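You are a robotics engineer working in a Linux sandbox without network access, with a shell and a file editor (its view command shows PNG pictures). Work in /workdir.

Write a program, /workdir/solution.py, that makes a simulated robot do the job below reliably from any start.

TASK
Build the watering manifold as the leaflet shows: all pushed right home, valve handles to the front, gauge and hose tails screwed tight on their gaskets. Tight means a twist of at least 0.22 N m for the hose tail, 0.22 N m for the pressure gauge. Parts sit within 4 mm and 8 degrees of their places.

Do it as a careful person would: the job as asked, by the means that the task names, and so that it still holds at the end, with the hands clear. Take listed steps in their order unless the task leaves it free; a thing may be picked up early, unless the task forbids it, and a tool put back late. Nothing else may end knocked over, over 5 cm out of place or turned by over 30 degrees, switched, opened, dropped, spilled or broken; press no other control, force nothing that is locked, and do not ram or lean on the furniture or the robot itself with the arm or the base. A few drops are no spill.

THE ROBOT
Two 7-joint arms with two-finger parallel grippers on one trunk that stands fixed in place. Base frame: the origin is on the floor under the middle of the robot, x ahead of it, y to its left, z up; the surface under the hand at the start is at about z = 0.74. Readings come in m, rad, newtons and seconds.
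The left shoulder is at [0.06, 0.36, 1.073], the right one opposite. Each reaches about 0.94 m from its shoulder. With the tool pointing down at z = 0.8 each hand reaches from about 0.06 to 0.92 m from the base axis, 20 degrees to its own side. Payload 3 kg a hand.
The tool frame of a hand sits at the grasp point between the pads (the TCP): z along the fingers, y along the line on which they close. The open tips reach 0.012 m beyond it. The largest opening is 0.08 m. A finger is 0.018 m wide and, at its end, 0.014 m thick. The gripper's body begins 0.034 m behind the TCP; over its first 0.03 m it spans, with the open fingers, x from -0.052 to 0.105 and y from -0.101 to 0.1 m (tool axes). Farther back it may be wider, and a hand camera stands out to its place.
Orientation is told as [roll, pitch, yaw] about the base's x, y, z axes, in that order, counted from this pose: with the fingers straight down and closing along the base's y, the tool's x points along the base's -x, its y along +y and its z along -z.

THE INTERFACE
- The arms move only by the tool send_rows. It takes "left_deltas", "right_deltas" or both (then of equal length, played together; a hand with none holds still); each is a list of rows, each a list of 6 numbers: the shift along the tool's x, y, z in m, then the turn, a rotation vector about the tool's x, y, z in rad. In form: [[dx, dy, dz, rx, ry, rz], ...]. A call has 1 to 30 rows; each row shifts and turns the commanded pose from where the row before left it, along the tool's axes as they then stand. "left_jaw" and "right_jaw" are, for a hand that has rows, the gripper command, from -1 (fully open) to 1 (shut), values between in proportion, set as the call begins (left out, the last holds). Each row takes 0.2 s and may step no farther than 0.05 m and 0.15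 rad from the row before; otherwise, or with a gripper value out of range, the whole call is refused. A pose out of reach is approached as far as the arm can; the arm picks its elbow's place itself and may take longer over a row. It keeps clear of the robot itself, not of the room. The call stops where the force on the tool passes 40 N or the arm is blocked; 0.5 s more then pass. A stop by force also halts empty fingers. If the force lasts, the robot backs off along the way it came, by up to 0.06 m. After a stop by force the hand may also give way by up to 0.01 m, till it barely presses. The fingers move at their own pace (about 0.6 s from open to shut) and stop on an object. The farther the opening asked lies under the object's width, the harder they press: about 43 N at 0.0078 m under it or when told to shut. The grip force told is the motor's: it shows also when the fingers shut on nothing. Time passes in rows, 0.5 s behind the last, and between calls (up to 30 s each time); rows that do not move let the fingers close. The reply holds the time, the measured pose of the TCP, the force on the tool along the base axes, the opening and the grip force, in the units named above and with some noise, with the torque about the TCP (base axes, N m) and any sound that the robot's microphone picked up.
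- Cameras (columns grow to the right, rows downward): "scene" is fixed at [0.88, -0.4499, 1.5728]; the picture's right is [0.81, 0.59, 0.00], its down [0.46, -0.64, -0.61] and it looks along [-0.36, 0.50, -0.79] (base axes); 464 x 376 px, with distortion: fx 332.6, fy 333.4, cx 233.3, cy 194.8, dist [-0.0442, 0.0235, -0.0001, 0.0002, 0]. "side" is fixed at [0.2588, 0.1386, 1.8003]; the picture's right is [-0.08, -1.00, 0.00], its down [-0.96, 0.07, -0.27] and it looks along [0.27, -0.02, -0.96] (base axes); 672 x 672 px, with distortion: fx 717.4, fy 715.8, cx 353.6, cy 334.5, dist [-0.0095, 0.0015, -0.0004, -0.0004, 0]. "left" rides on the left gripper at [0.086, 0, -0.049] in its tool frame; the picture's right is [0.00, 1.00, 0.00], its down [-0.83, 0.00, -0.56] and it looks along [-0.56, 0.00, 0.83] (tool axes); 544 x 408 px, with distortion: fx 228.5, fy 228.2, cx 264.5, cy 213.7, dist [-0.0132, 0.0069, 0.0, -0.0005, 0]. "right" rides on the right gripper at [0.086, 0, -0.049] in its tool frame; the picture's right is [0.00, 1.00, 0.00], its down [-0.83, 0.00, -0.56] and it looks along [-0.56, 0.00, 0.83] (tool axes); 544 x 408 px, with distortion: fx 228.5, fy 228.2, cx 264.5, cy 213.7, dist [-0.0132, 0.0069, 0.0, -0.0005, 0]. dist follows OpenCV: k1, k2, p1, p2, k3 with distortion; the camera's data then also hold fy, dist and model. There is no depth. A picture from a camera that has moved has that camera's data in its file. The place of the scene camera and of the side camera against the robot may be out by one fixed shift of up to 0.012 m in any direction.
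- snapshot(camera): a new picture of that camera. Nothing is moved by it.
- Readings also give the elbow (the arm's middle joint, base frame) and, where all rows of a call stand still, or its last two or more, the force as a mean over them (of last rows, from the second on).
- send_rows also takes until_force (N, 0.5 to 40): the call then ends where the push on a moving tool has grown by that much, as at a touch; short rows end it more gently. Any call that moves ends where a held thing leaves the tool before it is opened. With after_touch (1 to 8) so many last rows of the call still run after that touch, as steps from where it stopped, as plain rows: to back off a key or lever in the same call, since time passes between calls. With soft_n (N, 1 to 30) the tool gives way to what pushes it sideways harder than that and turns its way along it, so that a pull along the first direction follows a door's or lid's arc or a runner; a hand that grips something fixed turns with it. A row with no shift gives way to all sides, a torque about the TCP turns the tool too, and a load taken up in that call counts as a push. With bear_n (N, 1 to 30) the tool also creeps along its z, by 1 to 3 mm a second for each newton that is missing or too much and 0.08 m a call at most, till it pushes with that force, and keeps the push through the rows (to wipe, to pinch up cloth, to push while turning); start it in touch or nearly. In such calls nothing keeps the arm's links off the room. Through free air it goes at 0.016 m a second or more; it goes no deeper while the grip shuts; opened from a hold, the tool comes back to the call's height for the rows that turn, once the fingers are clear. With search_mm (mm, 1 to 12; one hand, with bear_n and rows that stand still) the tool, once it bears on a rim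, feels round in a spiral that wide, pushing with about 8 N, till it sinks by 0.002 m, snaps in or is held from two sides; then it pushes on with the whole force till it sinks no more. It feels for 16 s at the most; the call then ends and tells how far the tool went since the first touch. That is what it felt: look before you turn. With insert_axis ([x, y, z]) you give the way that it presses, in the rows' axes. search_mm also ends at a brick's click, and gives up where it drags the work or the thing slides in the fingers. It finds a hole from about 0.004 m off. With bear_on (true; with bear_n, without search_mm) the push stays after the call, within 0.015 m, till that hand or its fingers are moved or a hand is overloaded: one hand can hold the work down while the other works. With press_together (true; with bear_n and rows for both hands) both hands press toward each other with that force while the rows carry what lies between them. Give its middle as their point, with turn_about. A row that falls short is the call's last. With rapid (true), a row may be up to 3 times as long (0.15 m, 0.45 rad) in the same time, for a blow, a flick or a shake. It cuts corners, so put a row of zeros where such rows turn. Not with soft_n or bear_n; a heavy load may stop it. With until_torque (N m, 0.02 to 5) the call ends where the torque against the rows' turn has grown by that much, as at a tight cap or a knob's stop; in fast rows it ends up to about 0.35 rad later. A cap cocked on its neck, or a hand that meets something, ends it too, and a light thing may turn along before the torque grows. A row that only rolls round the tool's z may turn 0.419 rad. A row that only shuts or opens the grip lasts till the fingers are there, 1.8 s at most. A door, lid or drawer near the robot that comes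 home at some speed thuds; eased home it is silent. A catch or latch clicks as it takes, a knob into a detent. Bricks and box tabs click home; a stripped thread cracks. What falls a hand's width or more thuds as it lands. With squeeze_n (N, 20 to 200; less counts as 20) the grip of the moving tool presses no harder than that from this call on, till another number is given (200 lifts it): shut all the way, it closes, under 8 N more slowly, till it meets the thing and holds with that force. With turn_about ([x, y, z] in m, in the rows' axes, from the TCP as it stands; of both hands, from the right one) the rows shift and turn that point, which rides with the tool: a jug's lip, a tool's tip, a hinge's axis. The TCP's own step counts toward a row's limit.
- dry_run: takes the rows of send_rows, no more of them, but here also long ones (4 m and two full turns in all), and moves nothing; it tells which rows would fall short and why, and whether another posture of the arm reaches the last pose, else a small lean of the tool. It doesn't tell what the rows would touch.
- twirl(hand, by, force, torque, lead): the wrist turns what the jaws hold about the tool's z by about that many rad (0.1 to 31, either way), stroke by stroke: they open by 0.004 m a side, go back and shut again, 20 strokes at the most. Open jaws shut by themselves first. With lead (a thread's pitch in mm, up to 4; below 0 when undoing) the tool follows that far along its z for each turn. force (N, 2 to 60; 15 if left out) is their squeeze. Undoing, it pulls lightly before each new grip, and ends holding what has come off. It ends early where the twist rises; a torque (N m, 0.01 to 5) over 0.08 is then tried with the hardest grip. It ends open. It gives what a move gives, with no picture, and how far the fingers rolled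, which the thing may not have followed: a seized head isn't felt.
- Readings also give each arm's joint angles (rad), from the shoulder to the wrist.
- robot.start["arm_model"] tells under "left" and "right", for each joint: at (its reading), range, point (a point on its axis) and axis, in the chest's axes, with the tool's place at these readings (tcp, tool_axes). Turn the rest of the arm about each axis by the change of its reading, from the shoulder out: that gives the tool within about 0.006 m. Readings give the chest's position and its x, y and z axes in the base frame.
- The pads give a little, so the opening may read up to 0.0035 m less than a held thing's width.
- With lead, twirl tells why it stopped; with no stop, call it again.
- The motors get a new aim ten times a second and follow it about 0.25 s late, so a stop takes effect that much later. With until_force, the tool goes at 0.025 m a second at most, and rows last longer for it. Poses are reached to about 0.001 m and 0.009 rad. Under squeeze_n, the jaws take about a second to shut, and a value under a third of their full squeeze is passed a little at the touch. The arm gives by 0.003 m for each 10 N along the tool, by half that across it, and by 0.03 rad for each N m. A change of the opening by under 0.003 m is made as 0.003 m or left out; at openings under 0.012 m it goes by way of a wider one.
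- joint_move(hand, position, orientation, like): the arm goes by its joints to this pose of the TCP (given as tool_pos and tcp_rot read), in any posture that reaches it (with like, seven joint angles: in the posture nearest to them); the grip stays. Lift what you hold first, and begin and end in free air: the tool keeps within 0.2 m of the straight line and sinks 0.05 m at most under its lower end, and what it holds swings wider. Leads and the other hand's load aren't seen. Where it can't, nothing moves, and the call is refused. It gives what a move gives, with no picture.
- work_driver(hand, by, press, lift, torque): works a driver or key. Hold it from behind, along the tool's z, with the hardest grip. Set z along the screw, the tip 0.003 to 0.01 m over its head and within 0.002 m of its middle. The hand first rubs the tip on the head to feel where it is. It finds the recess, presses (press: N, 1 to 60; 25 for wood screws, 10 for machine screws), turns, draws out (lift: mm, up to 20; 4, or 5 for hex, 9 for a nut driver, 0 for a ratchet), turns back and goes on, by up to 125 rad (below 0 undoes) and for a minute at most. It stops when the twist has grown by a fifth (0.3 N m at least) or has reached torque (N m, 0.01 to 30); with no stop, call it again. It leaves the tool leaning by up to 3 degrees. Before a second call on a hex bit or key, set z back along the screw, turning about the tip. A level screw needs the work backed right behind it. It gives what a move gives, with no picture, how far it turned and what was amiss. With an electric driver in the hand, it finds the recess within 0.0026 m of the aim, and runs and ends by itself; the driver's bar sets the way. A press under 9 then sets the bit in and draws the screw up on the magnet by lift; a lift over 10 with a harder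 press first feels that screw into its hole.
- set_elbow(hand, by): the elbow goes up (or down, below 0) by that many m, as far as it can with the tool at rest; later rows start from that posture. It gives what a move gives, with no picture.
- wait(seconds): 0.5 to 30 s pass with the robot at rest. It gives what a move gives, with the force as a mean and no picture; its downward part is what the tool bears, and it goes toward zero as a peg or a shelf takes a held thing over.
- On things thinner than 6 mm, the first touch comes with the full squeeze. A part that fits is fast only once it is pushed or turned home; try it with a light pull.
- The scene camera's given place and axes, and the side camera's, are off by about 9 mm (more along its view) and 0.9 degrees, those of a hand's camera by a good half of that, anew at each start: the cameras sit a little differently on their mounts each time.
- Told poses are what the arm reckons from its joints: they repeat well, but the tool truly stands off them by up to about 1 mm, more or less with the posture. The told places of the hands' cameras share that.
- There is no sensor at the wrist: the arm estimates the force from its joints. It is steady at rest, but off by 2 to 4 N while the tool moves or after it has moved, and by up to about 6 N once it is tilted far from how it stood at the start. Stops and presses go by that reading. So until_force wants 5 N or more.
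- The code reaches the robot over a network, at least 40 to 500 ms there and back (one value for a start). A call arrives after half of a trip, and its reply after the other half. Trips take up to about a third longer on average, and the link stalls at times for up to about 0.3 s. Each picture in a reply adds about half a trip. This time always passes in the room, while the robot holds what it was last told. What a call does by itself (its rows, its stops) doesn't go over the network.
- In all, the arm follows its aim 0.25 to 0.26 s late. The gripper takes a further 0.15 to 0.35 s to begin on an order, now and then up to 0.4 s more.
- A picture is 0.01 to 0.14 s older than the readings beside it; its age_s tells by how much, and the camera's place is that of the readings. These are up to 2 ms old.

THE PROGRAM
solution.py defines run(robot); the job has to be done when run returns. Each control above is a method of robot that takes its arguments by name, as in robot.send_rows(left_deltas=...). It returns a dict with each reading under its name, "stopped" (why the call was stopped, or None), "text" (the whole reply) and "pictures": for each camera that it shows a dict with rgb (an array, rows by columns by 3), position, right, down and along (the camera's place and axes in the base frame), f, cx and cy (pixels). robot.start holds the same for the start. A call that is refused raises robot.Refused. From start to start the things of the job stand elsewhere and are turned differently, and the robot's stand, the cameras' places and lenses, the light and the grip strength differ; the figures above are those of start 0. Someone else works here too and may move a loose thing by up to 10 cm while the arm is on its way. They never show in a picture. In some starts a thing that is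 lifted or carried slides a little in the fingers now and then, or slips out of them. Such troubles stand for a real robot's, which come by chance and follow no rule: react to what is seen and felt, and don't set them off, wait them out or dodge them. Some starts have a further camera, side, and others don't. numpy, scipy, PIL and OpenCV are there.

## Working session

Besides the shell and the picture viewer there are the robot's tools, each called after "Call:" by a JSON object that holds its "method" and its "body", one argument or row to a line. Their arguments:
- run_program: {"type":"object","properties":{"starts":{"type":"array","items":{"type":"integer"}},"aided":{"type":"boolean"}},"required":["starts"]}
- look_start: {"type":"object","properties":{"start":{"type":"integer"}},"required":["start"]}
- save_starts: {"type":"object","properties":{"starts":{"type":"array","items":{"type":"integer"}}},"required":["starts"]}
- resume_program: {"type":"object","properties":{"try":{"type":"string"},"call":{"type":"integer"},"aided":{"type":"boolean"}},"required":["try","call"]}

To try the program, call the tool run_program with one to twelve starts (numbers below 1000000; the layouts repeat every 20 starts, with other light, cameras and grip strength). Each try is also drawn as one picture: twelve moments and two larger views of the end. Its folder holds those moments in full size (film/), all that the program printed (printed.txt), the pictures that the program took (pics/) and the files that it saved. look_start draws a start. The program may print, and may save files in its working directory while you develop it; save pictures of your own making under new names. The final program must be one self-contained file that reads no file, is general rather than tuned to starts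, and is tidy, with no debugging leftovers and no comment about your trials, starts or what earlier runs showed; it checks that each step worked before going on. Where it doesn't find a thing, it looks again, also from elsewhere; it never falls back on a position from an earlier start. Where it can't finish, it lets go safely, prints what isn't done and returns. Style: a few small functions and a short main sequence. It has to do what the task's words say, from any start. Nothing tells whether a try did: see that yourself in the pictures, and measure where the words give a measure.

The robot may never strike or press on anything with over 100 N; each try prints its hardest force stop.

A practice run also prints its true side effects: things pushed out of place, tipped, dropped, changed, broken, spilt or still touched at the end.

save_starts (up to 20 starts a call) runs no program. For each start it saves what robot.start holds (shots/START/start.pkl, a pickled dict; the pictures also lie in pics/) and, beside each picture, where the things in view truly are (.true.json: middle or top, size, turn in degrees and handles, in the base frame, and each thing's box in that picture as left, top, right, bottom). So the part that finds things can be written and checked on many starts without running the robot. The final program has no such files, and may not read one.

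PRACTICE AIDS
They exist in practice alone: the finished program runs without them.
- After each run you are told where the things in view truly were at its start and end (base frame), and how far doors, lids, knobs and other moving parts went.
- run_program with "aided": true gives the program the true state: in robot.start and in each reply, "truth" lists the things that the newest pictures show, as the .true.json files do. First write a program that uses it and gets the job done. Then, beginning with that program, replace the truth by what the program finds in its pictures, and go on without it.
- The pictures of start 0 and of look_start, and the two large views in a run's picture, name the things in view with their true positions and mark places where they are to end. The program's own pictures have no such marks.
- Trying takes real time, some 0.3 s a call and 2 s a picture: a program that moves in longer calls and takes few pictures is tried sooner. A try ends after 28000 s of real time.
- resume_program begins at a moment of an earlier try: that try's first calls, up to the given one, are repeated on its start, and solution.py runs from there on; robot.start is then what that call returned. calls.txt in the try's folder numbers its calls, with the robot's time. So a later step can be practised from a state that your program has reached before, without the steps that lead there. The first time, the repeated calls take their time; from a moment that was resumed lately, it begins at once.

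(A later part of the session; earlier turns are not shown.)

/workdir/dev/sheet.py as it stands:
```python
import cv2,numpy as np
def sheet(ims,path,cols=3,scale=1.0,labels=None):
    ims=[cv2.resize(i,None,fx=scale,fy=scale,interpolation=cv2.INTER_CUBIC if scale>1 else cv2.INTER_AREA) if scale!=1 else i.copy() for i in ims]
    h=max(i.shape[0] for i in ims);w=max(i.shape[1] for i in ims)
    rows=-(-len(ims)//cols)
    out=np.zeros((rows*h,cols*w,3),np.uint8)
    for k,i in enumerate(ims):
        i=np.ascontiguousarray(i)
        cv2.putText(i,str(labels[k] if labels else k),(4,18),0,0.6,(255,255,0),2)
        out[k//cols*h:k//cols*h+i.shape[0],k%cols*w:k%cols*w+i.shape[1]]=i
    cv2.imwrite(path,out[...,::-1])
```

```bash
cd /workdir; cat src/i_work.py; cat dev/hook.py; cat /tmp/exp.py; cat dev/t_arms.py
```

```text
# ---------------------------------------------------------------- handling the parts

def take(bench, plan):
    """Goes to a part, looks at it from close by, closes on it and lifts it, unless it is on its stem already."""
    arm, thing = plan.arm, plan.thing
    travel(bench, arm, (thing.pose @ plan.grip).moved(UP * 0.06), plan.opening)
    view = arm.look()
    check_unmoved(bench, view)
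    locate(thing, view)
    arm.move((thing.pose @ plan.grip).moved(UP * 0.045))
    arm.move(thing.pose @ plan.grip, 0.005, until_force=10)
    (pinch if thing.name == 'gasket' else grasp)(plan)
    arm.load = plan
    if not thing.mounted:
        arm.move(arm.aim.moved(UP * 0.02), 0.005)


def grasp(plan):
    """Grips a rigid part, and notes how it looks in the hand."""
    arm, thing = plan.arm, plan.thing
    for _ in range(3):
        width = arm.jaws(0)
        if arm.read('grip_force') > 10:
            break
    if not (width > 0.012 if plan.opening == OPEN else -0.005 < width - kind(thing).width < 0.004):
        raise Trouble(f'the fingers did not close on the {thing.name}')
    plan.grip = thing.pose.inverse() @ arm.pose
    plan.seeming, _ = in_hand(arm.look(), plan, np.zeros(4), (0.002, 0.002, 0.002, 0.02))


def reach_round(plan):
    """Centres the fingers on a gasket, with their tips well past it, or else just off what it lies on."""
    arm, ring = plan.arm, plan.thing
    pose = ring.pose @ plan.grip
    arm.settle(pose)
    sink = (ring.pose.pos - pose.pos) @ pose.axis - KINDS['gasket'].height
    if sink > 0.002:
        arm.try_move(pose @ frame(z=sink), 0.002, until_force=6)
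        plan.grip = plan.grip @ frame(z=(arm.pose.pos - pose.pos) @ pose.axis - 0.0004)
        arm.settle(ring.pose @ plan.grip)


def pinch(plan):
    """Lifts a gasket, held so lightly that it stays round and does not creep out.

    The jaws move in whole millimetres from where they stand, so after a firm grip, going off and back leaves a light one.
    """
    reach_round(plan)
    arm, pose = plan.arm, plan.thing.pose @ plan.grip
    for asked in ((0.032, 0.032, 0.033, 0.031) if kind(plan.thing) is KINDS['gasket'] else (0.035, 0.034, 0.033)) * 2:
        arm.move(pose, opening=0.04)
        width = arm.jaws(asked)
        if arm.read('grip_force') > 2:
            arm.jaws(width + 0.005)
            arm.jaws(width)
        if 0.5 < steady_grip(arm) < 1.7:
            arm.try_move(pose.moved(UP * 0.014), 0.002)
            slide = gasket_slide(arm.look(), plan)
            if slide < 0.003:
                return
            arm.try_move(pose.moved(UP * min(slide, 0.014)), 0.002)  # sets it down again without pressing on it
            break
    raise Trouble('the gasket could not be held lightly')


def steady_grip(arm):
    forces = []
    for _ in range(3):
        arm.call('wait', seconds=0.5)
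        forces.append(arm.read('grip_force'))
    return np.mean(forces)


def let_go(arm):
    """Opens the fingers and lifts them off the part."""
    arm.jaws(min(arm.read('width') + PLAY, OPEN))
    arm.load = None
    arm.move(arm.aim.moved(UP * 0.05), 0.01)


def put_down(bench, plan):
    """Sets the held part on the table."""
    travel(bench, plan.arm, plan.seat(0.03))
    plan.arm.try_move(plan.seat(), 0.005, until_force=8)
    let_go(plan.arm)
    plan.thing.pose = frame(*plan.goal.pos[:2], TABLE, plan.goal.yaw) if 0.01 < plan.goal.tilt < 0.7 else plan.goal


def shift_aside(bench, things, busy=()):
    """Moves the first of those things that can be moved to a free spot, if need be anyhow, or else a neighbour."""
    def distance(part):
        return min(np.linalg.norm(part.middle - thing.middle) for thing in things)

    movable = [part for part in sorted(bench.loose(), key=distance) if not part.mounted and kind(part) != KINDS['gasket']]
    choices = [(thing, False) for thing in things if thing in movable]
    choices += [(thing, True) for thing, _ in choices if thing.pose.tilt > 1 and thing.name != 'gasket']
    choices += [(part, False) for part in movable if part not in things and distance(part) < 0.12]
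    for thing, anyhow in choices:
        plan = plan_aside(bench, thing, busy, anyhow)
        if plan:
            take(bench, plan)
            put_down(bench, plan)
            return survey(bench) if anyhow else None
    raise Trouble(f'the {things[0].name} cannot be shifted')


def arrange(bench, name, home, arms, pitches=PITCHES):
    """A plan for bringing such a part home. What prevents that is moved first: a neighbour, or the part itself."""
    mounted = [thing for thing in bench.loose(name) if thing.mounted]
    goals = [home] if mounted or 'valve' in name else [home @ spin for spin in SPINS]
    for _ in range(7):
        things = mounted or bench.loose(name)
        if not things:
            raise Trouble(f'no {name} is in sight')
        standing = [thing for thing in things if thing.pose.tilt < home.tilt + 0.3]
        plan = best_plan(bench, arms, standing, goals, home.axis, pitches)
        in_the_way = blockers(bench, plan.poses(), plan.opening, but=plan.thing) if plan else []
        if plan and not in_the_way:
            return plan
        shift_aside(bench, in_the_way + things, plan.poses() if plan else ())
    raise Trouble(f'there is no way to bring the {name} to its place')


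def bring(bench, plan):
    """Carries the part to the stem that takes it."""
    travel(bench, plan.arm, plan.seat(kind(plan.thing).depth + 0.025))


def line_up(plan, stem):
    """Looks at the held part and the stem, and holds the one just before the other."""
    view = plan.arm.look()
    if plan.thing.name != 'gasket':
        check_grip(view, plan)
    elif np.isinf(gasket_slide(view, plan)):
        raise Trouble('the gasket has left the fingers')
    plan.goal = plan.goal.moved(misplacement(stem, plan.goal, view))
    plan.arm.settle(plan.seat(kind(plan.thing).depth + 0.003))


def feel_in(plan, slack, force):
    """Slides the part on; if it is stopped more than slack from its seat, it feels round for the opening."""
    arm = plan.arm
    arm.try_move(plan.seat(0.002), 0.004, until_force=7)
    if plan.gap() > slack:
        arm.follow([arm.aim] * 2, bear_n=force, search_mm=5, insert_axis=(-plan.way @ arm.aim.rot).tolist())


def confirm(bench, plan):
    """Looks whether the part sits in its place, and if so counts it as fitted."""
    seen = sighting(plan.thing.name, plan.goal, [plan.arm.look()])
    if not seen or not in_place(seen, plan.goal):
        raise Trouble(f'the {plan.thing.name} is not seen in its place')
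    plan.thing.pose, plan.thing.mounted, plan.thing.fitted = plan.goal, True, True


def in_place(thing, home):
    turned = abs(wrap(thing.pose.yaw - home.yaw)) if 'valve' in thing.name else 0
    return np.linalg.norm(thing.pose.pos - home.pos) < 0.004 and turned < deg(5)


def push_on(bench, name, home, stem):
    """Fits a part that is pushed home."""
    plan = arrange(bench, name, home, bench.arms)
    take(bench, plan)
    for _ in range(2):
        if plan.thing.mounted:
            plan.arm.move(plan.seat(plan.gap()))
        else:
            bring(bench, plan)
            line_up(plan, stem)
            feel_in(plan, 0.008, 20)
        plan.arm.try_move(plan.seat(-0.02), 0.002, until_force=25)
        if plan.gap() < 0.01:
            let_go(plan.arm)
            return confirm(bench, plan)
        plan.arm.move(plan.seat(kind(plan.thing).depth + 0.01), 0.005)
    raise Trouble(f'the {name} does not go home')


def lay_gasket(bench, name, home, stem):
    """Puts a gasket over the spigot and strokes it down."""
    ring = next((ring for ring in bench.loose(name) if ring.mounted), None)
    if not ring:
        plan = arrange(bench, name, home, bench.arms, deg([0, -10, 10]))
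        take(bench, plan)
        bring(bench, plan)
        line_up(plan, stem)
        plan.arm.move(plan.seat(max(0.011 - plan.grip.pos[2], 0.001)), 0.001)
        let_go(plan.arm)
        if not stroke_down(bench, plan.arm, plan.goal, stem):
            raise Trouble('the gasket is not on the spigot')
        ring = plan.thing
    ring.pose, ring.mounted, ring.fitted = home, True, True


def feel_for_gasket(bench, name, home, stem):
    """Feels whether a gasket has stayed on the spigot, and strokes it down. Returns it, or None."""
    arm = bench.arms[int(home.pos[1] < 0)]
    travel(bench, arm, hand(home.pos + UP * 0.06))
    stayed = stroke_down(bench, arm, home.moved(misplacement(stem, home, arm.look())), stem)
    return Thing(name, home, mounted=True) if stayed else None


def stroke_down(bench, arm, home, stem):
    """Runs the fingertips down beside the spigot, from side after side, till they get as low as a flat gasket lets them.

    Tells whether there is a gasket: without one they get lower still.
    """
    top = home.pos + UP * 0.014
    yaws = bench.fixtures[0].pose.yaw + deg([45, -45, 0])  # on these sides a finger does not meet a valve's handle
    poses = [hand(top, yaw) for yaw in sorted(yaws, key=lambda yaw: abs(np.cos(yaw - (arm.aim @ DOWN).yaw)))]
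    usable = np.isfinite(costs(arm, poses, UP, hand_boxes(0.045), [bench.points([stem])]))
    for pose in itertools.islice(itertools.cycle(itertools.compress(poses, usable)), 6):
        arm.move(pose.moved(UP * 0.025), opening=0.029)
        arm.settle(pose.moved(UP * 0.018))
        arm.try_move(pose.moved(-UP * 0.006), 0.002, until_force=6)
        gap = arm.pose.pos[2] - top[2]
        let_go(arm)
        if gap < 0.002:
            return gap > -0.0022
    raise Trouble('the gasket does not lie flat')


def choose_twirlers(bench, stem, nut):
    """The arms that may twirl the nut because the other one can hold the stem well; parts in its way are moved.

    If the nut is on the stem from an earlier go, the arms take turns.
    """
    started = any(part.mounted for part in bench.loose(nut.name))
    for _ in range(4):
        for arm in bench.arms:
            park(bench, arm)
        ways = [hold_path(bench, arm, stem, nut) for arm in bench.arms]
        least, path = min(ways, key=lambda way: way[0])
        limit = SHIFT_COST if started else min(least + 0.8, SHIFT_COST)
        twirlers = [bench.other(arm) for arm, (cost, _) in zip(bench.arms, ways) if cost < limit]
        if twirlers:
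            return [twirlers[bench.surveys % len(twirlers)]] if started else twirlers
        if path:
            shift_aside(bench, blockers(bench, path, holding_width(stem)), path)
    raise Trouble(f'no hand can hold the {stem.name}')


@contextmanager
def holding(bench, arm, stem, nut):
    """Holds the stem for the time being. The hand comes and goes while the other one is out of its way."""
    cost, path = hold_path(bench, arm, stem, nut)
    if cost >= SHIFT_COST:
        raise Trouble(f'the {arm.name} hand cannot get at the {stem.name}')
    travel(bench, arm, path[0], holding_width(stem))
    other, passed = bench.other(arm), []
    try:
        for pose in path[1:]:
            passed.append(arm.aim)
            arm.move(pose, 0.01 + 0.2 * apart(pose, path[-1]))
        arm.settle(path[-1])
        if arm.jaws(0) < 0.006:
            raise Trouble(f'the fingers did not close on the {stem.name}')
        arm.busy = True
        yield
    finally:
        with suppress(Trouble):
            if not other.load:
                let_go(other)
            park(bench, other)
        arm.busy = False
        arm.jaws(holding_width(stem))
        for pose in reversed(passed):
            arm.try_move(pose, 0.02)


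def screw_on(bench, name, home, stem):
    """Fits a part with a nut: one hand twirls it tight while the other keeps the stem from turning along."""
    plan = arrange(bench, name, home, choose_twirlers(bench, stem, Thing(name, home)), PITCHES[:1])
    arm, stopped = plan.arm, ''
    if not plan.thing.mounted:
        take(bench, plan)
    with holding(bench, bench.other(arm), stem, Thing(name, home)):
        if plan.thing.mounted:
            take(bench, plan)
        else:
            bring(bench, plan)
            line_up(plan, stem)
        arm.load = None  # the thread takes the nut at the first touch, so it is never drawn back
        if plan.gap() > 0.008:
            feel_in(plan, 0.0095, 8)
        for _ in range(6):
            stopped = stopped or arm.call('twirl', hand=arm.name, by=9.5, force=20, torque=0.3, lead=1.8)
        if 'rose to the torque' not in stopped or plan.gap() > 0.005:
            raise Trouble(f'the {name} did not get tight')
        let_go(arm)
        confirm(bench, plan)
import pickle,sys,time,traceback
np.set_printoptions(precision=1,suppress=True,linewidth=220)
LOG=[]; G={'truth':None,'bench':None,'verbose':True}
OUT=open('full.txt','w')
def print(*a,_p=print):
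    _p(*a,file=OUT,flush=True); t=' '.join(map(str,a))
    if t.startswith(('not done','CRASH')) or 'END real' in t or 'GIVEUP' in t: _p(t[:200])
def P(*a): print('%4.0f'%(G['bench'].arms[0].readings['t'] if G['bench'] else 0),'#%d'%G.get('calls',0),*a)
def caller(n=2): return sys._getframe(n).f_code.co_name
def rv(r): return np.degrees(Rotation.from_matrix(r).as_rotvec())
TN={'riser':'white riser','red valve':'red outlet valve','blue valve':'blue outlet valve','yellow valve':'yellow outlet valve','adaptor':'threaded adaptor','stop end':'grey stop end','hose tail':'hose tail','gasket':'black gasket','gauge':'pressure gauge'}
def true(name,near):
    T=[t for t in G['truth'] or [] if t['name']==TN.get(name)]
    if not T: return ''
    t=min(T,key=lambda t:np.linalg.norm(np.array(t['centre'])-near)); return 'true %s y%d t%d'%(t['centre'],t['yaw'],t['tilt'])
def short(t): return 'UNTIL' if 'changed by as much as was asked' in t else t.replace('; the commanded pose is now the measured one','')[:150]
class Spy:
    def __init__(s,r): s.r=r; s.start=r.start; s.Refused=r.Refused
    def __getattr__(s,n):
        def f(**k):
            r=getattr(s.r,n)(**k); G['calls']=G.get('calls',0)+1
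            if n=='snapshot': G['truth']=r.get('truth')
            elif n not in ('dry_run','wait') and (r.get('stopped') or n!='send_rows' or 'search_mm' in k or r.get('sound') or 'microphone' in r['text'] or 'heard' in r['text']):
                h=k.get('hand') or ('left' if 'left_deltas' in k else 'right')
                P('   ',n,h,np.array(r[h+'_tool_pos'])*1000,'F',r[h+'_wrist_force'],'w',r[h+'_width'],short(r.get('stopped') or ''),{a:b for a,b in r.items() if not a.startswith(('left_','right_','chest','text','truth','pictures','stopped','stops so','left joints','right joints')) and a!='t'} or '')
            return r
        return f
_look=Arm.look
def look(s):
    v=_look(s); ok,png=cv2.imencode('.png',v.picture['rgb'])
    v.index=len(LOG); LOG.append(dict(tag=caller(),cam=s.name,pic={k:x for k,x in v.picture.items() if k!='rgb'},png=png,pose=(v.tool.pos,v.tool.rot),opening=v.opening,mount=s.camera.mount,green=s.camera.green,truth=G['truth'],fits=[])); return v
Arm.look=look
_fol=Arm.follow
def follow(s,poses,opening=None,**o):
    a=s.aim; r=_fol(s,poses,opening,**o)
    if not r and not s.readings['stopped']: P('    SHORT',caller(),caller(3),caller(4),len(poses),'from',a.pos*1000,'to',poses[-1].pos*1000,'err',(s.pose.pos-poses[-1].pos)*1000,rv(s.pose.rot@poses[-1].rot.T),'F',s.read('wrist_force'),'w',s.read('width'),'q',s.read('joint angles'))
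    return r
Arm.follow=follow
_fit=fit_edges
def fit_edges(*a,**k):
    r=_fit(*a,**k); G['met']=r[1]; G.setdefault('fits',[]).append(r); return r
_locate=locate
def locate(thing,view):
    p=thing.pose; who=caller()
    try: _locate(thing,view)
    finally:
        q=thing.pose; LOG[view.index]['fits'].append((thing.name,q.pos,q.rot))
        P('  v%d'%view.index,who,thing.name,'met %.2f'%G['met'],q.pos*1000,'d',(q.pos-p.pos)*1000,rv(q.rot@p.rot.T),true(thing.name,thing.middle))
_mis=misplacement
def misplacement(stem,home,view):
    r=_mis(stem,home,view); P('  v%d'%view.index,'misplacement',stem.name,'met %.2f'%G['met'],r*1000,true(stem.name,stem.middle)); return r
_cg=check_grip
def check_grip(view,plan):
    g=plan.grip; G['fits']=[]; thing=plan.thing
    try: _cg(view,plan)
    finally:
        q=view.tool@plan.grip.inverse(); p=view.tool@g.inverse(); LOG[view.index]['fits'].append((thing.name,q.pos,q.rot))
        T=[t for t in G['truth'] or [] if t['name']==TN[thing.name]]; c=p@CENTRE[thing.name.split()[-1]]; e=''
        if T:
            t=min(T,key=lambda t:np.linalg.norm(np.array(t['centre'])-c)); e='true-nominal(tool) %s t%d'%((np.array(t['centre'])-c)@view.tool.rot*1000,t['tilt'])
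        P('  v%d'%view.index,'held',thing.name,*['%s %.2f'%((v-plan.seeming)*[1000,1000,1000,57],m) for v,m in (G['fits'][0],max(G['fits'],key=lambda f:f[1]))],'USED' if plan.grip is not g else '',e,'F%.1f'%plan.arm.read('grip_force'))
CENTRE={'end':[0,0,0.0138],'riser':[0,0,0.035],'valve':[0.0105,0,0.038],'adaptor':[0,0,0.025],'gasket':[0,0,0],'tail':[0,0,0.0213],'gauge':[0,0,0.022]}
_si=sighting
def sighting(name,home,views):
    G['fits']=[]; r=_si(name,home,views); t=r or Thing(name,home); LOG[views[0].index]['fits'].append((name,t.pose.pos,t.pose.rot))
    P('  v%d'%views[0].index,caller(),name,'SEEN' if r else 'NOT SEEN','met %.2f like %.2f'%(max(m for v,m in G['fits']),likeness(t,views)),'d',(t.pose.pos-home.pos)*1000,rv(t.pose.rot@home.rot.T),true(name,t.middle)); return r
_lg=let_go
def let_go(arm):
    if arm.load: P('    let go gap %.1f'%(arm.load.gap()*1000),caller())
    _lg(arm)
_take=take
def take(bench,plan):
    a=plan.thing.pose@plan.grip; b=plan.goal@plan.grip
    P(G.pop('who',None) or caller(),plan.thing.name,plan.arm.name,'ANYHOW'*(plan.opening==OPEN),'tilt %d>%d'%(np.degrees(plan.thing.pose.tilt),np.degrees(plan.goal.tilt)),'cost %.1f'%plan.cost,'tilts %d %d'%(180-np.degrees(a.tilt),180-np.degrees(b.tilt)),'yaws %d %d'%(np.degrees((a@DOWN).yaw),np.degrees((b@DOWN).yaw)),plan.thing.pose.pos*1000,'->',plan.goal.pos*1000)
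    _take(bench,plan); P('    held w %.4f f %.1f'%(plan.arm.read('width'),plan.arm.read('grip_force')))
_gs=gasket_slide
def gasket_slide(view,plan):
    r=_gs(view,plan); P('  v%d'%view.index,'ring slide %.0f'%(r*1000),'w %.4f F %.1f'%(plan.arm.read('width'),G['sg'])); return r
_sg=steady_grip
def steady_grip(arm):
    G['sg']=_sg(arm)
    if not 0.5<G['sg']<1.7: P('      pinch w %.4f F %.1f'%(arm.read('width'),G['sg']))
    return G['sg']
_cal=calibrate
def calibrate(arm,views,things):
    m=_cal(arm,views,things); P('cal',arm.name,len(views),'met %.2f'%m,arm.camera.mount*1000,things[0].pose.pos*1000); return m
_survey=survey
def survey(bench):
    G['bench']=bench; _survey(bench); P('survey',len(bench.parts),['%s %s t%d %s'%(p.name,p.middle*1000,np.degrees(p.pose.tilt),true(p.name,p.middle)) for p in bench.loose() if abs(np.degrees(p.pose.tilt)-112)>0.01 if p.pose.tilt>0.03 or abs(p.pose.pos[2]-(0.7607 if p.name=='gasket' else 0.74))>0.001],'v%d'%(len(LOG)-10))
_fit1=fit
def fit(bench,name,place):
    pickle.dump(state(bench),open('state%02d.pkl'%sum(p.fitted for p in bench.parts),'wb')); P('STEP',sum(p.fitted for p in bench.parts),name)
    _fit1(bench,name,place)
def state(b):
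    return dict(calls=G['calls'],fix=[(t.name,t.pose.pos,t.pose.rot) for t in b.fixtures],parts=[(t.name,t.pose.pos,t.pose.rot,t.fitted) for t in b.parts],clutter=b.clutter,spots=b.spots,cams=[(a.camera.mount,a.camera.green) for a in b.arms],model=b.arms[0].readings['arm_model'])
def restore(robot,path):
    d=pickle.load(open(path,'rb')); robot.start.setdefault('arm_model',d['model']); b=Bench(robot); G['bench']=b; G['calls']=d['calls']
    b.fixtures=[Thing(n,Pose(p,r)) for n,p,r in d['fix']]; b.parts=[Thing(n,Pose(p,r),f,f) for n,p,r,f in d['parts']]; b.clutter,b.spots=d['clutter'],d['spots']; b.surveys=1; b.calibrated=True
    for a,(m,g) in zip(b.arms,d['cams']): a.camera.mount,a.camera.green=m,g
    return b
main=run
def run(robot):
    t0=time.time()
    try: main(Spy(robot))
    except Exception as e: print('CRASH',repr(e)[:300],' < '.join('%s:%d'%(f.name,f.lineno) for f in traceback.extract_tb(e.__traceback__)[::-1]))
    finally: pickle.dump(LOG,open('log.pkl','wb')); P('END real %.0f'%(time.time()-t0))
np.set_printoptions(precision=2)
def main(robot):
    bench=restore(robot,'/workdir/runs/047_start21/state16.pkl')
    for x,Y0,k in CASES:
        M=frame(x,Y0,TABLE); bench.fixtures[0].pose=M
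        bench.parts=[Thing(n,M@p,True,True) for n,p in LEAFLET[:13+k]]
        stem=bench.parts[5+k]; nut=Thing(LEAFLET[13+k][0],M@LEAFLET[13+k][1])
        try:
            for arm in bench.arms: park(bench,arm)
            ways=[hold_path(bench,arm,stem,nut) for arm in bench.arms]
            j=int(ways[1][0]<ways[0][0]); arm=bench.arms[j]; tw=bench.other(arm); path=ways[j][1]
            P('CASE',x,'%.2f'%stem.pose.pos[1],stem.name,'costs',[('%.1f'%w[0]) for w in ways],'holder',arm.name)
            if path is None: continue
            seats=[nut.pose@s@hand(UP*kind(nut).height) for s in SPINS]; c=costs(tw,seats,UP,hand_boxes(0.05),[bench.points([stem])]); seat=seats[c.argmin()]
            j0=arm.jaws; arm.jaws=lambda o: max(j0(max(o,0.012)),0.012)
            try:
              with holding(bench,arm,stem,nut):
                P('   HOLD',len(path),'yaw %d tilt %d'%(np.degrees(np.arctan2(path[-1].axis[1],path[-1].axis[0])),180-np.degrees(path[-1].tilt)),'q',arm.read('joint angles'),'err',(arm.pose.pos-path[-1].pos)*1000)
                travel(bench,tw,seat.moved(UP*0.036),0.042)
                if x<0.6:
                    tw.move(seat,0.01); F=[]
                    for a in (1,1,-1,-1,-1,-1,1,1):
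                        ok=tw.follow([tw.aim@frame(yaw=a*0.3*i) for i in (1,2,3,4)],until_force=10); F.append('%s%.0f/%.0f'%('' if ok else '!',np.linalg.norm(tw.read('wrist_force')),np.linalg.norm(arm.read('wrist_force'))))
                    P('   SPIN',*F)
            finally: arm.jaws=j0
        except Trouble as t: P('   TROUBLE',t); free_hands(bench)
CASES=[(0.518,0.15,k) for k in range(4)]+[(0.518,0,k) for k in range(4)]+[(0.518,0.05,3),(0.518,0.1,0)]+[(0.568,-0.05,k) for k in range(4)]+[(0.568,0.05,k) for k in (0,3)]+[(0.618,0.15,k) for k in range(4)]+[(0.618,0.1,0),(0.618,0,2),(0.618,0,3)]
exec(open('/workdir/dev/lib.py').read())
np.set_printoptions(precision=2)
b=Bench(FakeRobot(5)); b.fixtures=[Thing('manifold',frame()),Thing('peg strip',frame(0.2,0,0.3))]
Arm.reaches=lambda s,p:True
def body(arm,q):
    p,r,pts,_=arm.linkage.forward(q[None]); pts=pts[0]; t=np.linspace(0,1,8)[:,None]; tool=Pose(p[0],r[0])
    fl=tool@np.array([0,0,-0.22]); C=np.vstack([a+(c-a)*t for a,c in ((pts[0],pts[3]),(pts[3],pts[5]),(pts[5],fl),(fl,tool@np.array([0,0,-0.13])))])
    H=tool@np.vstack([bx[0]+(bx[1]-bx[0])*np.array(list(itertools.product(*[np.linspace(0,1,n) for n in (3,7,3)]))) for bx in hand_boxes(0.04)[:8]])
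    return np.vstack([C,H]),np.r_[np.full(len(C),0.065),np.zeros(len(H))]
def gap(A,B):
    D=np.linalg.norm(A[0][:,None]-B[0][None],axis=-1)-A[1][:,None]-B[1][None]; i,j=np.unravel_index(D.argmin(),D.shape); return D.min(),min(i//8,4),min(j//8,4)
for x,Y0 in [(0.518,0.15),(0.518,0.05),(0.518,-0.05),(0.568,-0.05),(0.568,0.05),(0.618,0.15),(0.618,0),(0.668,0.15),(0.668,0)]:
  for k in range(4):
    M=frame(x,Y0,TABLE); b.fixtures[0].pose=M; b.parts=[Thing(n,M@p,True,True) for n,p in LEAFLET[:13+k]]
    stem=b.parts[5+k]; nut=Thing(LEAFLET[13+k][0],M@LEAFLET[13+k][1]); ways=[hold_path(b,a,stem,nut) for a in b.arms]; j=int(ways[1][0]<ways[0][0]); arm=b.arms[j]; tw=b.other(arm); path=ways[j][1]
    s='%.3f %5.2f %-12s costs %.1f %.1f holder %-5s'%(x,stem.pose.pos[1],stem.name,ways[0][0],ways[1][0],arm.name)
    if path and len(path)==5:
        B=body(arm,arm.linkage.solve([path[-1]])[0][0]); seats=[nut.pose@sp@hand(UP*kind(nut).height) for sp in SPINS]; c=costs(tw,seats,UP,hand_boxes(0.05),[b.points([stem])]); G=[]
        for i in np.argsort(c)[:8]:
            if np.isfinite(c[i]):
                q0,q1=tw.linkage.solve([hand([0.33,0.56*tw.side,1.08]),seats[i].moved(UP*0.035)])[0]; g=[gap(body(tw,q),B) for q in np.linspace(q0,q1,20)]; G.append((min(g),int(np.argmin([a[0] for a in g]))))
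        q=tw.linkage.solve([seats[c.argmin()]])[0][0]; T=min(gap(body(tw,np.r_[q[:6],a]),B) for a in np.arange(-3,3,0.4))
        s+=' yaw %d tilt %d route %.3f %d %d at %d; twirl %.3f %d %d'%(np.degrees(np.arctan2(path[-1].axis[1],path[-1].axis[0])),180-np.degrees(path[-1].tilt),*min(G)[0],min(G)[1],*T)
    print(s,flush=True)
```

```bash
cd /workdir; ls runs | tail -8; grep -hE "CASE|HOLD|TROUBLE|SHORT" runs/059_start21/full.txt runs/060_start21/full.txt | cut -c1-200; grep -n -iE "hold|STEP 13" runs/043_start8/full.txt | cut -c1-220 | head; cat dev/t_ik.py; cat dev/lib.py
```

```text
056_start24
057_start24
058_start23
058_start25
058_start26
058_start27
059_start21
060_start21
1609 #604 CASE 0.518 0.29 red valve costs ['inf/inf', 'inf/0.3'] holder left
1609 #605 CASE 0.518 0.20 blue valve costs ['0.9/0.2', '2.3/0.2'] holder left
1637 #608    TROUBLE the left hand was stopped on its way: stopped in row 14 (right hand): the force on the tool passed its limit at 54 N (the readings are from after the stop) (hand on the other arm)
1644 #609     SHORT swing cross park 42 from [457.1 333.6 961.4] to [ 330.  560. 1080.] err [ 34.1  -2.8 -24.8] [ 23.51  23.65 -64.13] F [ 0.1  1.7 -2.4] w 0.0362 q [-0.49 -0.61  0.13  2.76 -0.58  0.9
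1649 #613     SHORT try_move move cross 1 from [518.  197.7 964.8] to [518.  197.7 980. ] err [  3.6 -14.8  -9.6] [ 3.52 -1.93  4.66] F [-0.1 -0.3 -2.8] w 0.0348 q [ 0.49  0.61  0.46  1.54 -0.29  0.99
1609 #589 CASE 0.518 0.29 red valve costs ['inf', 'inf'] holder left
1609 #590 CASE 0.518 0.20 blue valve costs ['0.9', '2.3'] holder left
1641 #603    HOLD 5 yaw 0 tilt 65 q [-0.29  0.18  0.78  2.77 -2.56  1.01 -3.4 ] err [ 0.11 -0.1   0.25]
1691 #623 CASE 0.518 0.10 yellow valve costs ['0.4', '1.7'] holder left
1717 #636    HOLD 5 yaw 0 tilt 77 q [ 0.15  0.37  0.62  2.64 -2.36  1.35 -3.44] err [-0.11  0.1   0.2 ]
1769 #657 CASE 0.518 0.01 adaptor costs ['2.3', '1.5'] holder right
1794 #668    HOLD 5 yaw 14 tilt 77 q [ 0.96  0.47 -0.13  2.36 -2.5   1.06 -3.29] err [-0.07  0.02 -0.2 ]
1843 #694 CASE 0.518 0.14 red valve costs ['0.5', '2.8'] holder left
1872 #707    HOLD 5 yaw 0 tilt 70 q [ 0.8   0.21 -0.11  2.68 -2.38  1.03 -3.3 ] err [-0.58 -0.3   0.16]
1922 #727 CASE 0.518 0.05 blue valve costs ['0.4', '1.0'] holder left
1948 #738    HOLD 5 yaw 0 tilt 77 q [ 0.86  0.37  0.04  2.5  -2.18  1.2  -3.37] err [-0.21  0.4  -0.2 ]
1997 #759 CASE 0.518 -0.05 yellow valve costs ['1.0', '0.4'] holder right
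2021 #770    HOLD 5 yaw 0 tilt 77 q [ 0.99  0.37 -0.09  2.5  -2.15  1.16 -3.36] err [-0.21 -0.2  -0.3 ]
2070 #791 CASE 0.518 -0.14 adaptor costs ['3.5', '1.8'] holder right
2094 #802    HOLD 5 yaw 59 tilt 77 q [ 0.11  0.37  0.06  2.55  2.21  1.19 -2.98] err [-0.    0.05  0.2 ]
2137 #823 CASE 0.518 -0.09 adaptor costs ['3.5', '1.8'] holder right
2152 #831    HOLD 5 yaw 59 tilt 77 q [ 0.23  0.39  0.07  2.51  2.34  1.15 -2.99] err [-0.2   0.05 -0.3 ]
2194 #852 CASE 0.518 0.24 red valve costs ['1.9', '2.3'] holder left
2216 #860    HOLD 5 yaw 0 tilt 61 q [ 0.49  0.08 -0.12  2.78 -2.69  0.81 -3.27] err [-0.04 -0.2   0.44]
2276 #883 CASE 0.568 0.09 red valve costs ['0.4', '1.7'] holder left
2307 #900    HOLD 5 yaw 0 tilt 77 q [ 0.73  0.37 -0.01  2.49 -2.36  1.13 -3.33] err [-0.11  0.8   0.5 ]
2356 #921 CASE 0.568 -0.00 blue valve costs ['0.8', '0.7'] holder right
2384 #935    HOLD 5 yaw 0 tilt 77 q [ 0.91  0.48 -0.04  2.29 -2.17  1.11 -3.44] err [-0.21 -0.3  -0.2 ]
2433 #957 CASE 0.568 -0.10 yellow valve costs ['2.3', '0.4'] holder right
2456 #966    HOLD 5 yaw 0 tilt 77 q [ 0.7   0.37  0.01  2.5  -2.37  1.14 -3.34] err [ 0.19 -0.1   0.  ]
2508 #988 CASE 0.568 -0.19 adaptor costs ['3.5', '1.7'] holder right
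2531 #1000    HOLD 5 yaw 45 tilt 77 q [ 0.17  0.39 -0.04  2.52  2.43  1.17 -2.97] err [-0.09 -0.29  0.1 ]
2564 #1013     SHORT swing cross park 28 from [ 567.51 -193.17  977.12] to [ 330.  560. 1080.] err [-3.1 -0.1 -3.1] [-0.29 -0.11  0.11] F [ 1.1  0.7 -1.6] w 0.0583 q [ 0.2  -0.93 -0.73  2.65 -0.58  1.
2582 #1024 CASE 0.568 0.19 red valve costs ['0.3', '2.3'] holder left
2603 #1032    HOLD 5 yaw 0 tilt 70 q [-0.17  0.28  0.61  2.65 -2.62  1.06 -3.42] err [-0.18  0.2   0.16]
2656 #1053 CASE 0.568 -0.09 adaptor costs ['3.5', '1.8'] holder right
2680 #1065    HOLD 5 yaw 59 tilt 77 q [ 0.23  0.46  0.05  2.37  2.29  1.1  -2.92] err [ 0.2  -0.35  0.2 ]
2721 #1086 CASE 0.618 0.29 red valve costs ['inf', '2.3'] holder right
2745 #1099    HOLD 6 yaw 0 tilt 65 q [ 1.41  1.17 -0.64  1.2  -0.94  0.62  1.99] err [ 0.11  0.   -0.15]
2775 #1114 CASE 0.618 0.20 blue valve costs ['0.3', '2.3'] holder left
2806 #1130    HOLD 5 yaw 0 tilt 65 q [ 0.46  0.3  -0.08  2.47 -2.64  0.8  -3.31] err [ 0.01  0.2  -0.25]
2842 #1142 CASE 0.618 0.10 yellow valve costs ['0.4', '2.3'] holder left
2865 #1152    HOLD 5 yaw 0 tilt 77 q [ 0.59  0.43  0.03  2.38 -2.44  1.09 -3.38] err [0.29 0.2  0.1 ]
2900 #1165 CASE 0.618 0.01 adaptor costs ['3.5', '1.5'] holder right
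2931 #1181    HOLD 5 yaw 14 tilt 77 q [ 0.5   0.59  0.17  2.12 -2.67  0.98 -3.42] err [-0.07 -0.08 -0.7 ]
2965 #1194 CASE 0.618 0.24 red valve costs ['inf', '2.3'] holder right
2986 #1205    HOLD 6 yaw 0 tilt 65 q [ 1.71  1.31 -1.06  1.51 -0.41  0.31  1.81] err [ 0.31 -0.3  -0.05]
3018 #1219 CASE 0.618 -0.05 yellow valve costs ['1.1', '0.5'] holder right
3044 #1232    HOLD 5 yaw 0 tilt 77 q [ 0.19  0.55  0.52  2.31 -2.43  1.24 -3.58] err [ 0.19 -0.1   0.4 ]
3078 #1245 CASE 0.618 -0.14 adaptor costs ['3.5', '1.7'] holder right
3101 #1260    HOLD 5 yaw 45 tilt 77 q [ 0.37  0.48 -0.13  2.34  2.54  1.11 -2.9 ] err [0.41 0.01 0.  ]
224:2593 #1477 STEP 13 hose tail
270:fitting the hose tail: no hand can hold the yellow valve
273:fitting the hose tail: no hand can hold the yellow valve
276:fitting the hose tail: no hand can hold the yellow valve
279:fitting the hose tail: no hand can hold the yellow valve
282:fitting the hose tail: no hand can hold the yellow valve
285:fitting the hose tail: no hand can hold the yellow valve
exec(open('/workdir/dev/lib.py').read())
np.set_printoptions(precision=2)
b=Bench(FakeRobot(5))
def allik(L,pose,n=400,seed=0):
    rng=np.random.default_rng(seed); q=rng.uniform(L.range[0],L.range[1],(n,7)); mid=L.range.mean(0)
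    for _ in range(60):
        p,r,pts,ax=L.forward(q); e=np.c_[pose.pos-p,0.3*rotation_between(r,np.tile(pose.rot,(n,1,1)))]
        J=np.concatenate([np.cross(ax,p[:,None]-pts),0.3*ax],-1); st=(J@np.linalg.solve(np.swapaxes(J,1,2)@J+1e-4*np.eye(6),e[...,None]))[...,0]
        q=wrap(q+st/np.maximum(abs(st).max(1,keepdims=True)/0.3,1)-mid)+mid
    sl=np.minimum(q-L.range[0],L.range[1]-q).min(1); ok=(np.linalg.norm(e,axis=1)<0.001)&(sl>0)
    return q[ok],sl[ok],L.forward(q[ok])[2] if ok.any() else None
if __name__=='__main__':
  arm=b.arms[1]
  for y in (-0.047,0.047,0.142):
    for out in (0,0.11):
        h=hand([0.518-0.0355,y,0.8585],0,deg(-66)); h=h.moved(-h.axis*(0.008+out)); q,sl,pts=allik(arm.linkage,h)
        print('y',y,'out',out,len(q),'mine',*arm.linkage.solve([h]))
        seen=[]
        for k in np.argsort(-sl):
            if all(abs(q[k]-s).max()>1.2 for s in seen) and len(seen)<6 and pts[k,3,2]>0.9: seen.append(q[k]); print('    ',q[k],'slack %.2f'%sl[k],'elbow',pts[k,3],'wrist',pts[k,5])
import glob,pickle,sys,time
sys.path.insert(0,'/workdir/dev')
from sheet import sheet
for f in sorted(glob.glob('/workdir/src/*.py')): exec(compile(open(f).read(),f,'exec'))
np.set_printoptions(precision=4,suppress=True,linewidth=220)
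CAMT=Pose(np.array([0.086,0,-0.049]),np.array([[0,1,0],[-0.829,0,-0.559],[-0.559,0,0.829]]).T)
def mkview(l,cams,opening=0.08):
    v=View(l['pic'],cams[l['cam']],None,l.get('opening',l.get('read',{}).get(l['cam']+'_width',opening))); v.tool=v.told@CAMT.inverse(); v.tag=l['tag']; v.cam=l['cam']; return v
def overlay(v,items,k=4,half=70,centre=None):
    c=v.project(items[0][1]@items[0][0].inside.mean(0)) if centre is None else centre; c=np.round(c).astype(int); hx,hy=half if isinstance(half,tuple) else (half,half)
    M=np.array([[k,0,-(c[0]-hx)*k],[0,k,-(c[1]-hy)*k]],float); im=cv2.warpAffine(v.picture['rgb'],M,(2*hx*k,2*hy*k),flags=cv2.INTER_CUBIC)
    im=np.clip(im*(130/max(np.percentile(im,80),1)),0,255).astype(np.uint8)
    for sh,pose in items:
        P,_=sh.contour(pose.inverse()@v.pose.pos); P=pose@P; P=P[v.shows(P)]
        for u in (v.project(P)-c+[hx,hy])*k: cv2.circle(im,(int(round(u[0])),int(round(u[1]))),1,(255,0,255),-1)
    return im
NAMES={'white riser':'riser','red outlet valve':'red valve','blue outlet valve':'blue valve','yellow outlet valve':'yellow valve','threaded adaptor':'adaptor','grey stop end':'stop end','hose tail':'hose tail','black gasket':'gasket','pressure gauge':'gauge'}
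def load(k):
    d=pickle.load(open(glob.glob(f'/workdir/runs/02[34]_start{k}/log.pkl')[0],'rb')); cams={'left':Camera(),'right':Camera()}; V=[]
    for l in d['log']:
        v=View(l['pic'],cams[l['cam']],Pose(*l['pose']),l['opening']); v.tag=l['tag']; v.cam=l['cam']; V.append(v)
    return V,cams,d['truth']
def loadcal(k):
    V,cams,T=load(k); c=pickle.load(open(f'/workdir/dev/cal/{k}.pkl','rb'))
    for n in cams: cams[n].mount=c['mount'][n]; cams[n].green=c['green'][n]
    return V,cams,T,Thing('manifold',Pose(*c['M'])),Thing('peg strip',Pose(*c['S']))
def truth_things(T):
    out=[]
    for t in T:
        if t['name'] not in NAMES or 'gasket' in t['name'] or t['tilt']>20: continue
        n=NAMES[t['name']]; c=t['centre']; p=frame(c[0],c[1],TABLE,deg(t['yaw']-90))
        if 'valve' in n: p=p.moved(-0.0105*p.rot[:,0])
        out.append(Thing(n,p))
    return out
def first_hit(shape,eye,pts):
    d=unit(pts-eye); r=np.linalg.norm(pts-eye,axis=1); s=np.arange(-0.07,0.002,0.001)
    P=pts[:,None]+d[:,None]*s[:,None]; D=np.array([p.distance(P) for p in shape.pieces]); hit=(D.min(0)<=0).argmax(1)
    return D[:,np.arange(len(pts)),hit].argmin(0)
def edge_stats(samples,reach=2.5):
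    """samples: (view, shape, pose). Prints for each circle/side of the model how far the picture's edge lies off, in mm."""
    from collections import defaultdict
    D=defaultdict(list)
    for v,sh,pose in samples:
        P,Dr=sh.contour(pose.inverse()@v.pose.pos); ok=v.shows(pose@P); P,Dr=P[ok],Dr[ok]
        if len(P)<5: continue
        f,n,w=v.edges_near(pose@P,Dr@pose.rot.T,reach); u=v.project(pose@P); miss=((f-u)*n).sum(1)
        pc=np.argmin([np.abs(p.distance(P))+1*(np.min(np.linalg.norm(p.edges()[None,:,:3]-P[:,None],axis=-1),1)>1e-6) for p in sh.pieces],0)
        for j in set(pc):
            m=pc==j; p=sh.pieces[j]
            if isinstance(p,Slab):
                er=np.where(np.abs(Dr[m][:,:1])>0.5,np.sign(P[m][:,1:2])*Y,np.sign(P[m][:,:1])*X); ez=np.tile(UP,(m.sum(),1)); keys=[('slab','end' if abs(d[0])>0.5 else 'side%+d'%np.sign(q[0])) for d,q in zip(Dr[m],P[m])]
            else:
                L=p.place.inverse()@P[m]; er=unit(L*[1,1,0])@p.place.rot.T; ez=np.tile(p.place.axis,(m.sum(),1)); side=np.abs(Dr[m]@p.place.axis)>0.1
                keys=[(p.colour,'side' if s else 'ring',round(np.hypot(*l[:2])*1000,1 if not s else 0),round(l[2]*1000,1) if not s else round(l[2]*1000/(6 if sh is not SHAPES['manifold'] else 40))*(6 if sh is not SHAPES['manifold'] else 40)) for l,s in zip(L,side)]
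            J=[((v.project(pose@(P[m]+e*0.001))-u[m])*n[m]).sum(1) for e in(er,ez)]
            for k,a,b,c,d in zip(keys,J[0],J[1],miss[m],w[m]): D[k].append((a,b,c,d))
    for k in sorted(D,key=lambda k:(k[0],k[-1],k[1])):
        a=np.array(D[k]); w=a[:,3].copy(); x=np.zeros(2); A=a[:,:2] if k[1] == 'ring' or k[0]=='slab' else a[:,:2]*[1,0]
        for _ in range(6):
            ww=w/(1+((A@x-a[:,2])/0.7)**2); x=np.linalg.solve(A.T@(A*ww[:,None])+0.5*np.eye(2),A.T@(ww*a[:,2]))
        print('  %-40s n %5d strength %.2f hit %.2f  dr %+.2f dz %+.2f'%(' '.join(map(str,k)),len(a),w.mean(),np.mean(w*(np.abs(A@x-a[:,2])<0.8)),*x))
def loaddet(k): return [Thing(n,Pose(p,r)) for n,p,r in pickle.load(open(f'/workdir/dev/cal/det{k}.pkl','rb'))]
def loadlog(d,n=None):
    L=pickle.load(open(f'/workdir/runs/{d}/log.pkl','rb')); V=[]
    for l in L[:n]:
        c=Camera(); c.mount,c.green=l['mount'],l['green']
        if c.green is None: c.green=[m['green'] for m in L if m['cam']==l['cam'] and m['green'] is not None][0]
        v=View(dict(l['pic'],rgb=cv2.imdecode(l['png'],1)),c,Pose(*l['pose']),l['opening']); v.tag,v.cam,v.truth,v.fits=l['tag'],l['cam'],l['truth'],[Thing(n,Pose(p,r)) for n,p,r in l['fits']]; V.append(v)
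    return V
class FakeRobot:
    Refused=Exception
    def __init__(s,k): s.start=pickle.load(open(f'/workdir/shots/{k}/start.pkl','rb'))
def loadstate(d,step):
    k=int(d.split('start')[1])%20; s=pickle.load(open(f'/workdir/runs/{d}/state{step:02d}.pkl','rb')); r=FakeRobot(k); r.start['arm_model']=s['model']; b=Bench(r)
    b.fixtures=[Thing(n,Pose(p,q)) for n,p,q in s['fix']]; b.parts=[Thing(n,Pose(p,q),f,f) for n,p,q,f in s['parts']]; b.clutter,b.spots=s['clutter'],s['spots']
    for a,(m,g) in zip(b.arms,s['cams']): a.camera.mount,a.camera.green=m,g
    return b
CENTRE={'end':[0,0,0.0138],'riser':[0,0,0.035],'valve':[0.0105,0,0.038],'adaptor':[0,0,0.025],'gasket':[0,0,0],'tail':[0,0,0.0213],'gauge':[0,0,0.022]}
def centre(t): return t.pose@np.array(CENTRE[t.name.split()[-1]])
def loadcase(name):
    c=pickle.load(open(f'/workdir/dev/cases/{name}.pkl','rb')); b=loadstate(c['run'],c['step']); V=[]
    for l in c['logs']:
        cam=Camera(); cam.mount,cam.green=l['mount'],l['green']; v=View(dict(l['pic'],rgb=cv2.imdecode(l['png'],1)),cam,Pose(*l['pose']),l['opening']); v.cam=l['cam']; V.append(v)
    for cam in ('left','right'):
        own=[v for v in V if v.cam==cam]; own[0].camera.learn_green(own)
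        for v in own: v.camera=own[0].camera
    T=[dict(t,name=NAMES[t['name']]) for t in c['truth']]
    for n,place in LEAFLET:
        t=Thing(n,b.fixtures[0].pose@place,True)
        if not any(p.fitted and p.name==n and np.linalg.norm(p.pose.pos-t.pose.pos)<0.01 for p in b.parts) and any(u['name']==n and np.linalg.norm((centre(t)-u['centre'])*[1,1,0.4])<0.012 for u in T): b.parts.append(t)
    T=[u for u in T if not any(p.mounted and p.name==u['name'] and np.linalg.norm((centre(p)-u['centre'])*[1,1,0.4])<0.02 for p in b.parts)]
    return b,V,T
def off_table(d):
    import os
    f=f'/workdir/dev/cal/off_{d}.npy'
    if not os.path.exists(f):
        b=loadstate(d,0); V=[v for v in loadlog(d)[:24] if v.tag=='look_from'][:20]
        for v in V: v.camera=b.arms[v.cam=='right'].camera
        b.map_table(Evidence(V)); np.save(f,b.off_table)
    return np.load(f)
```

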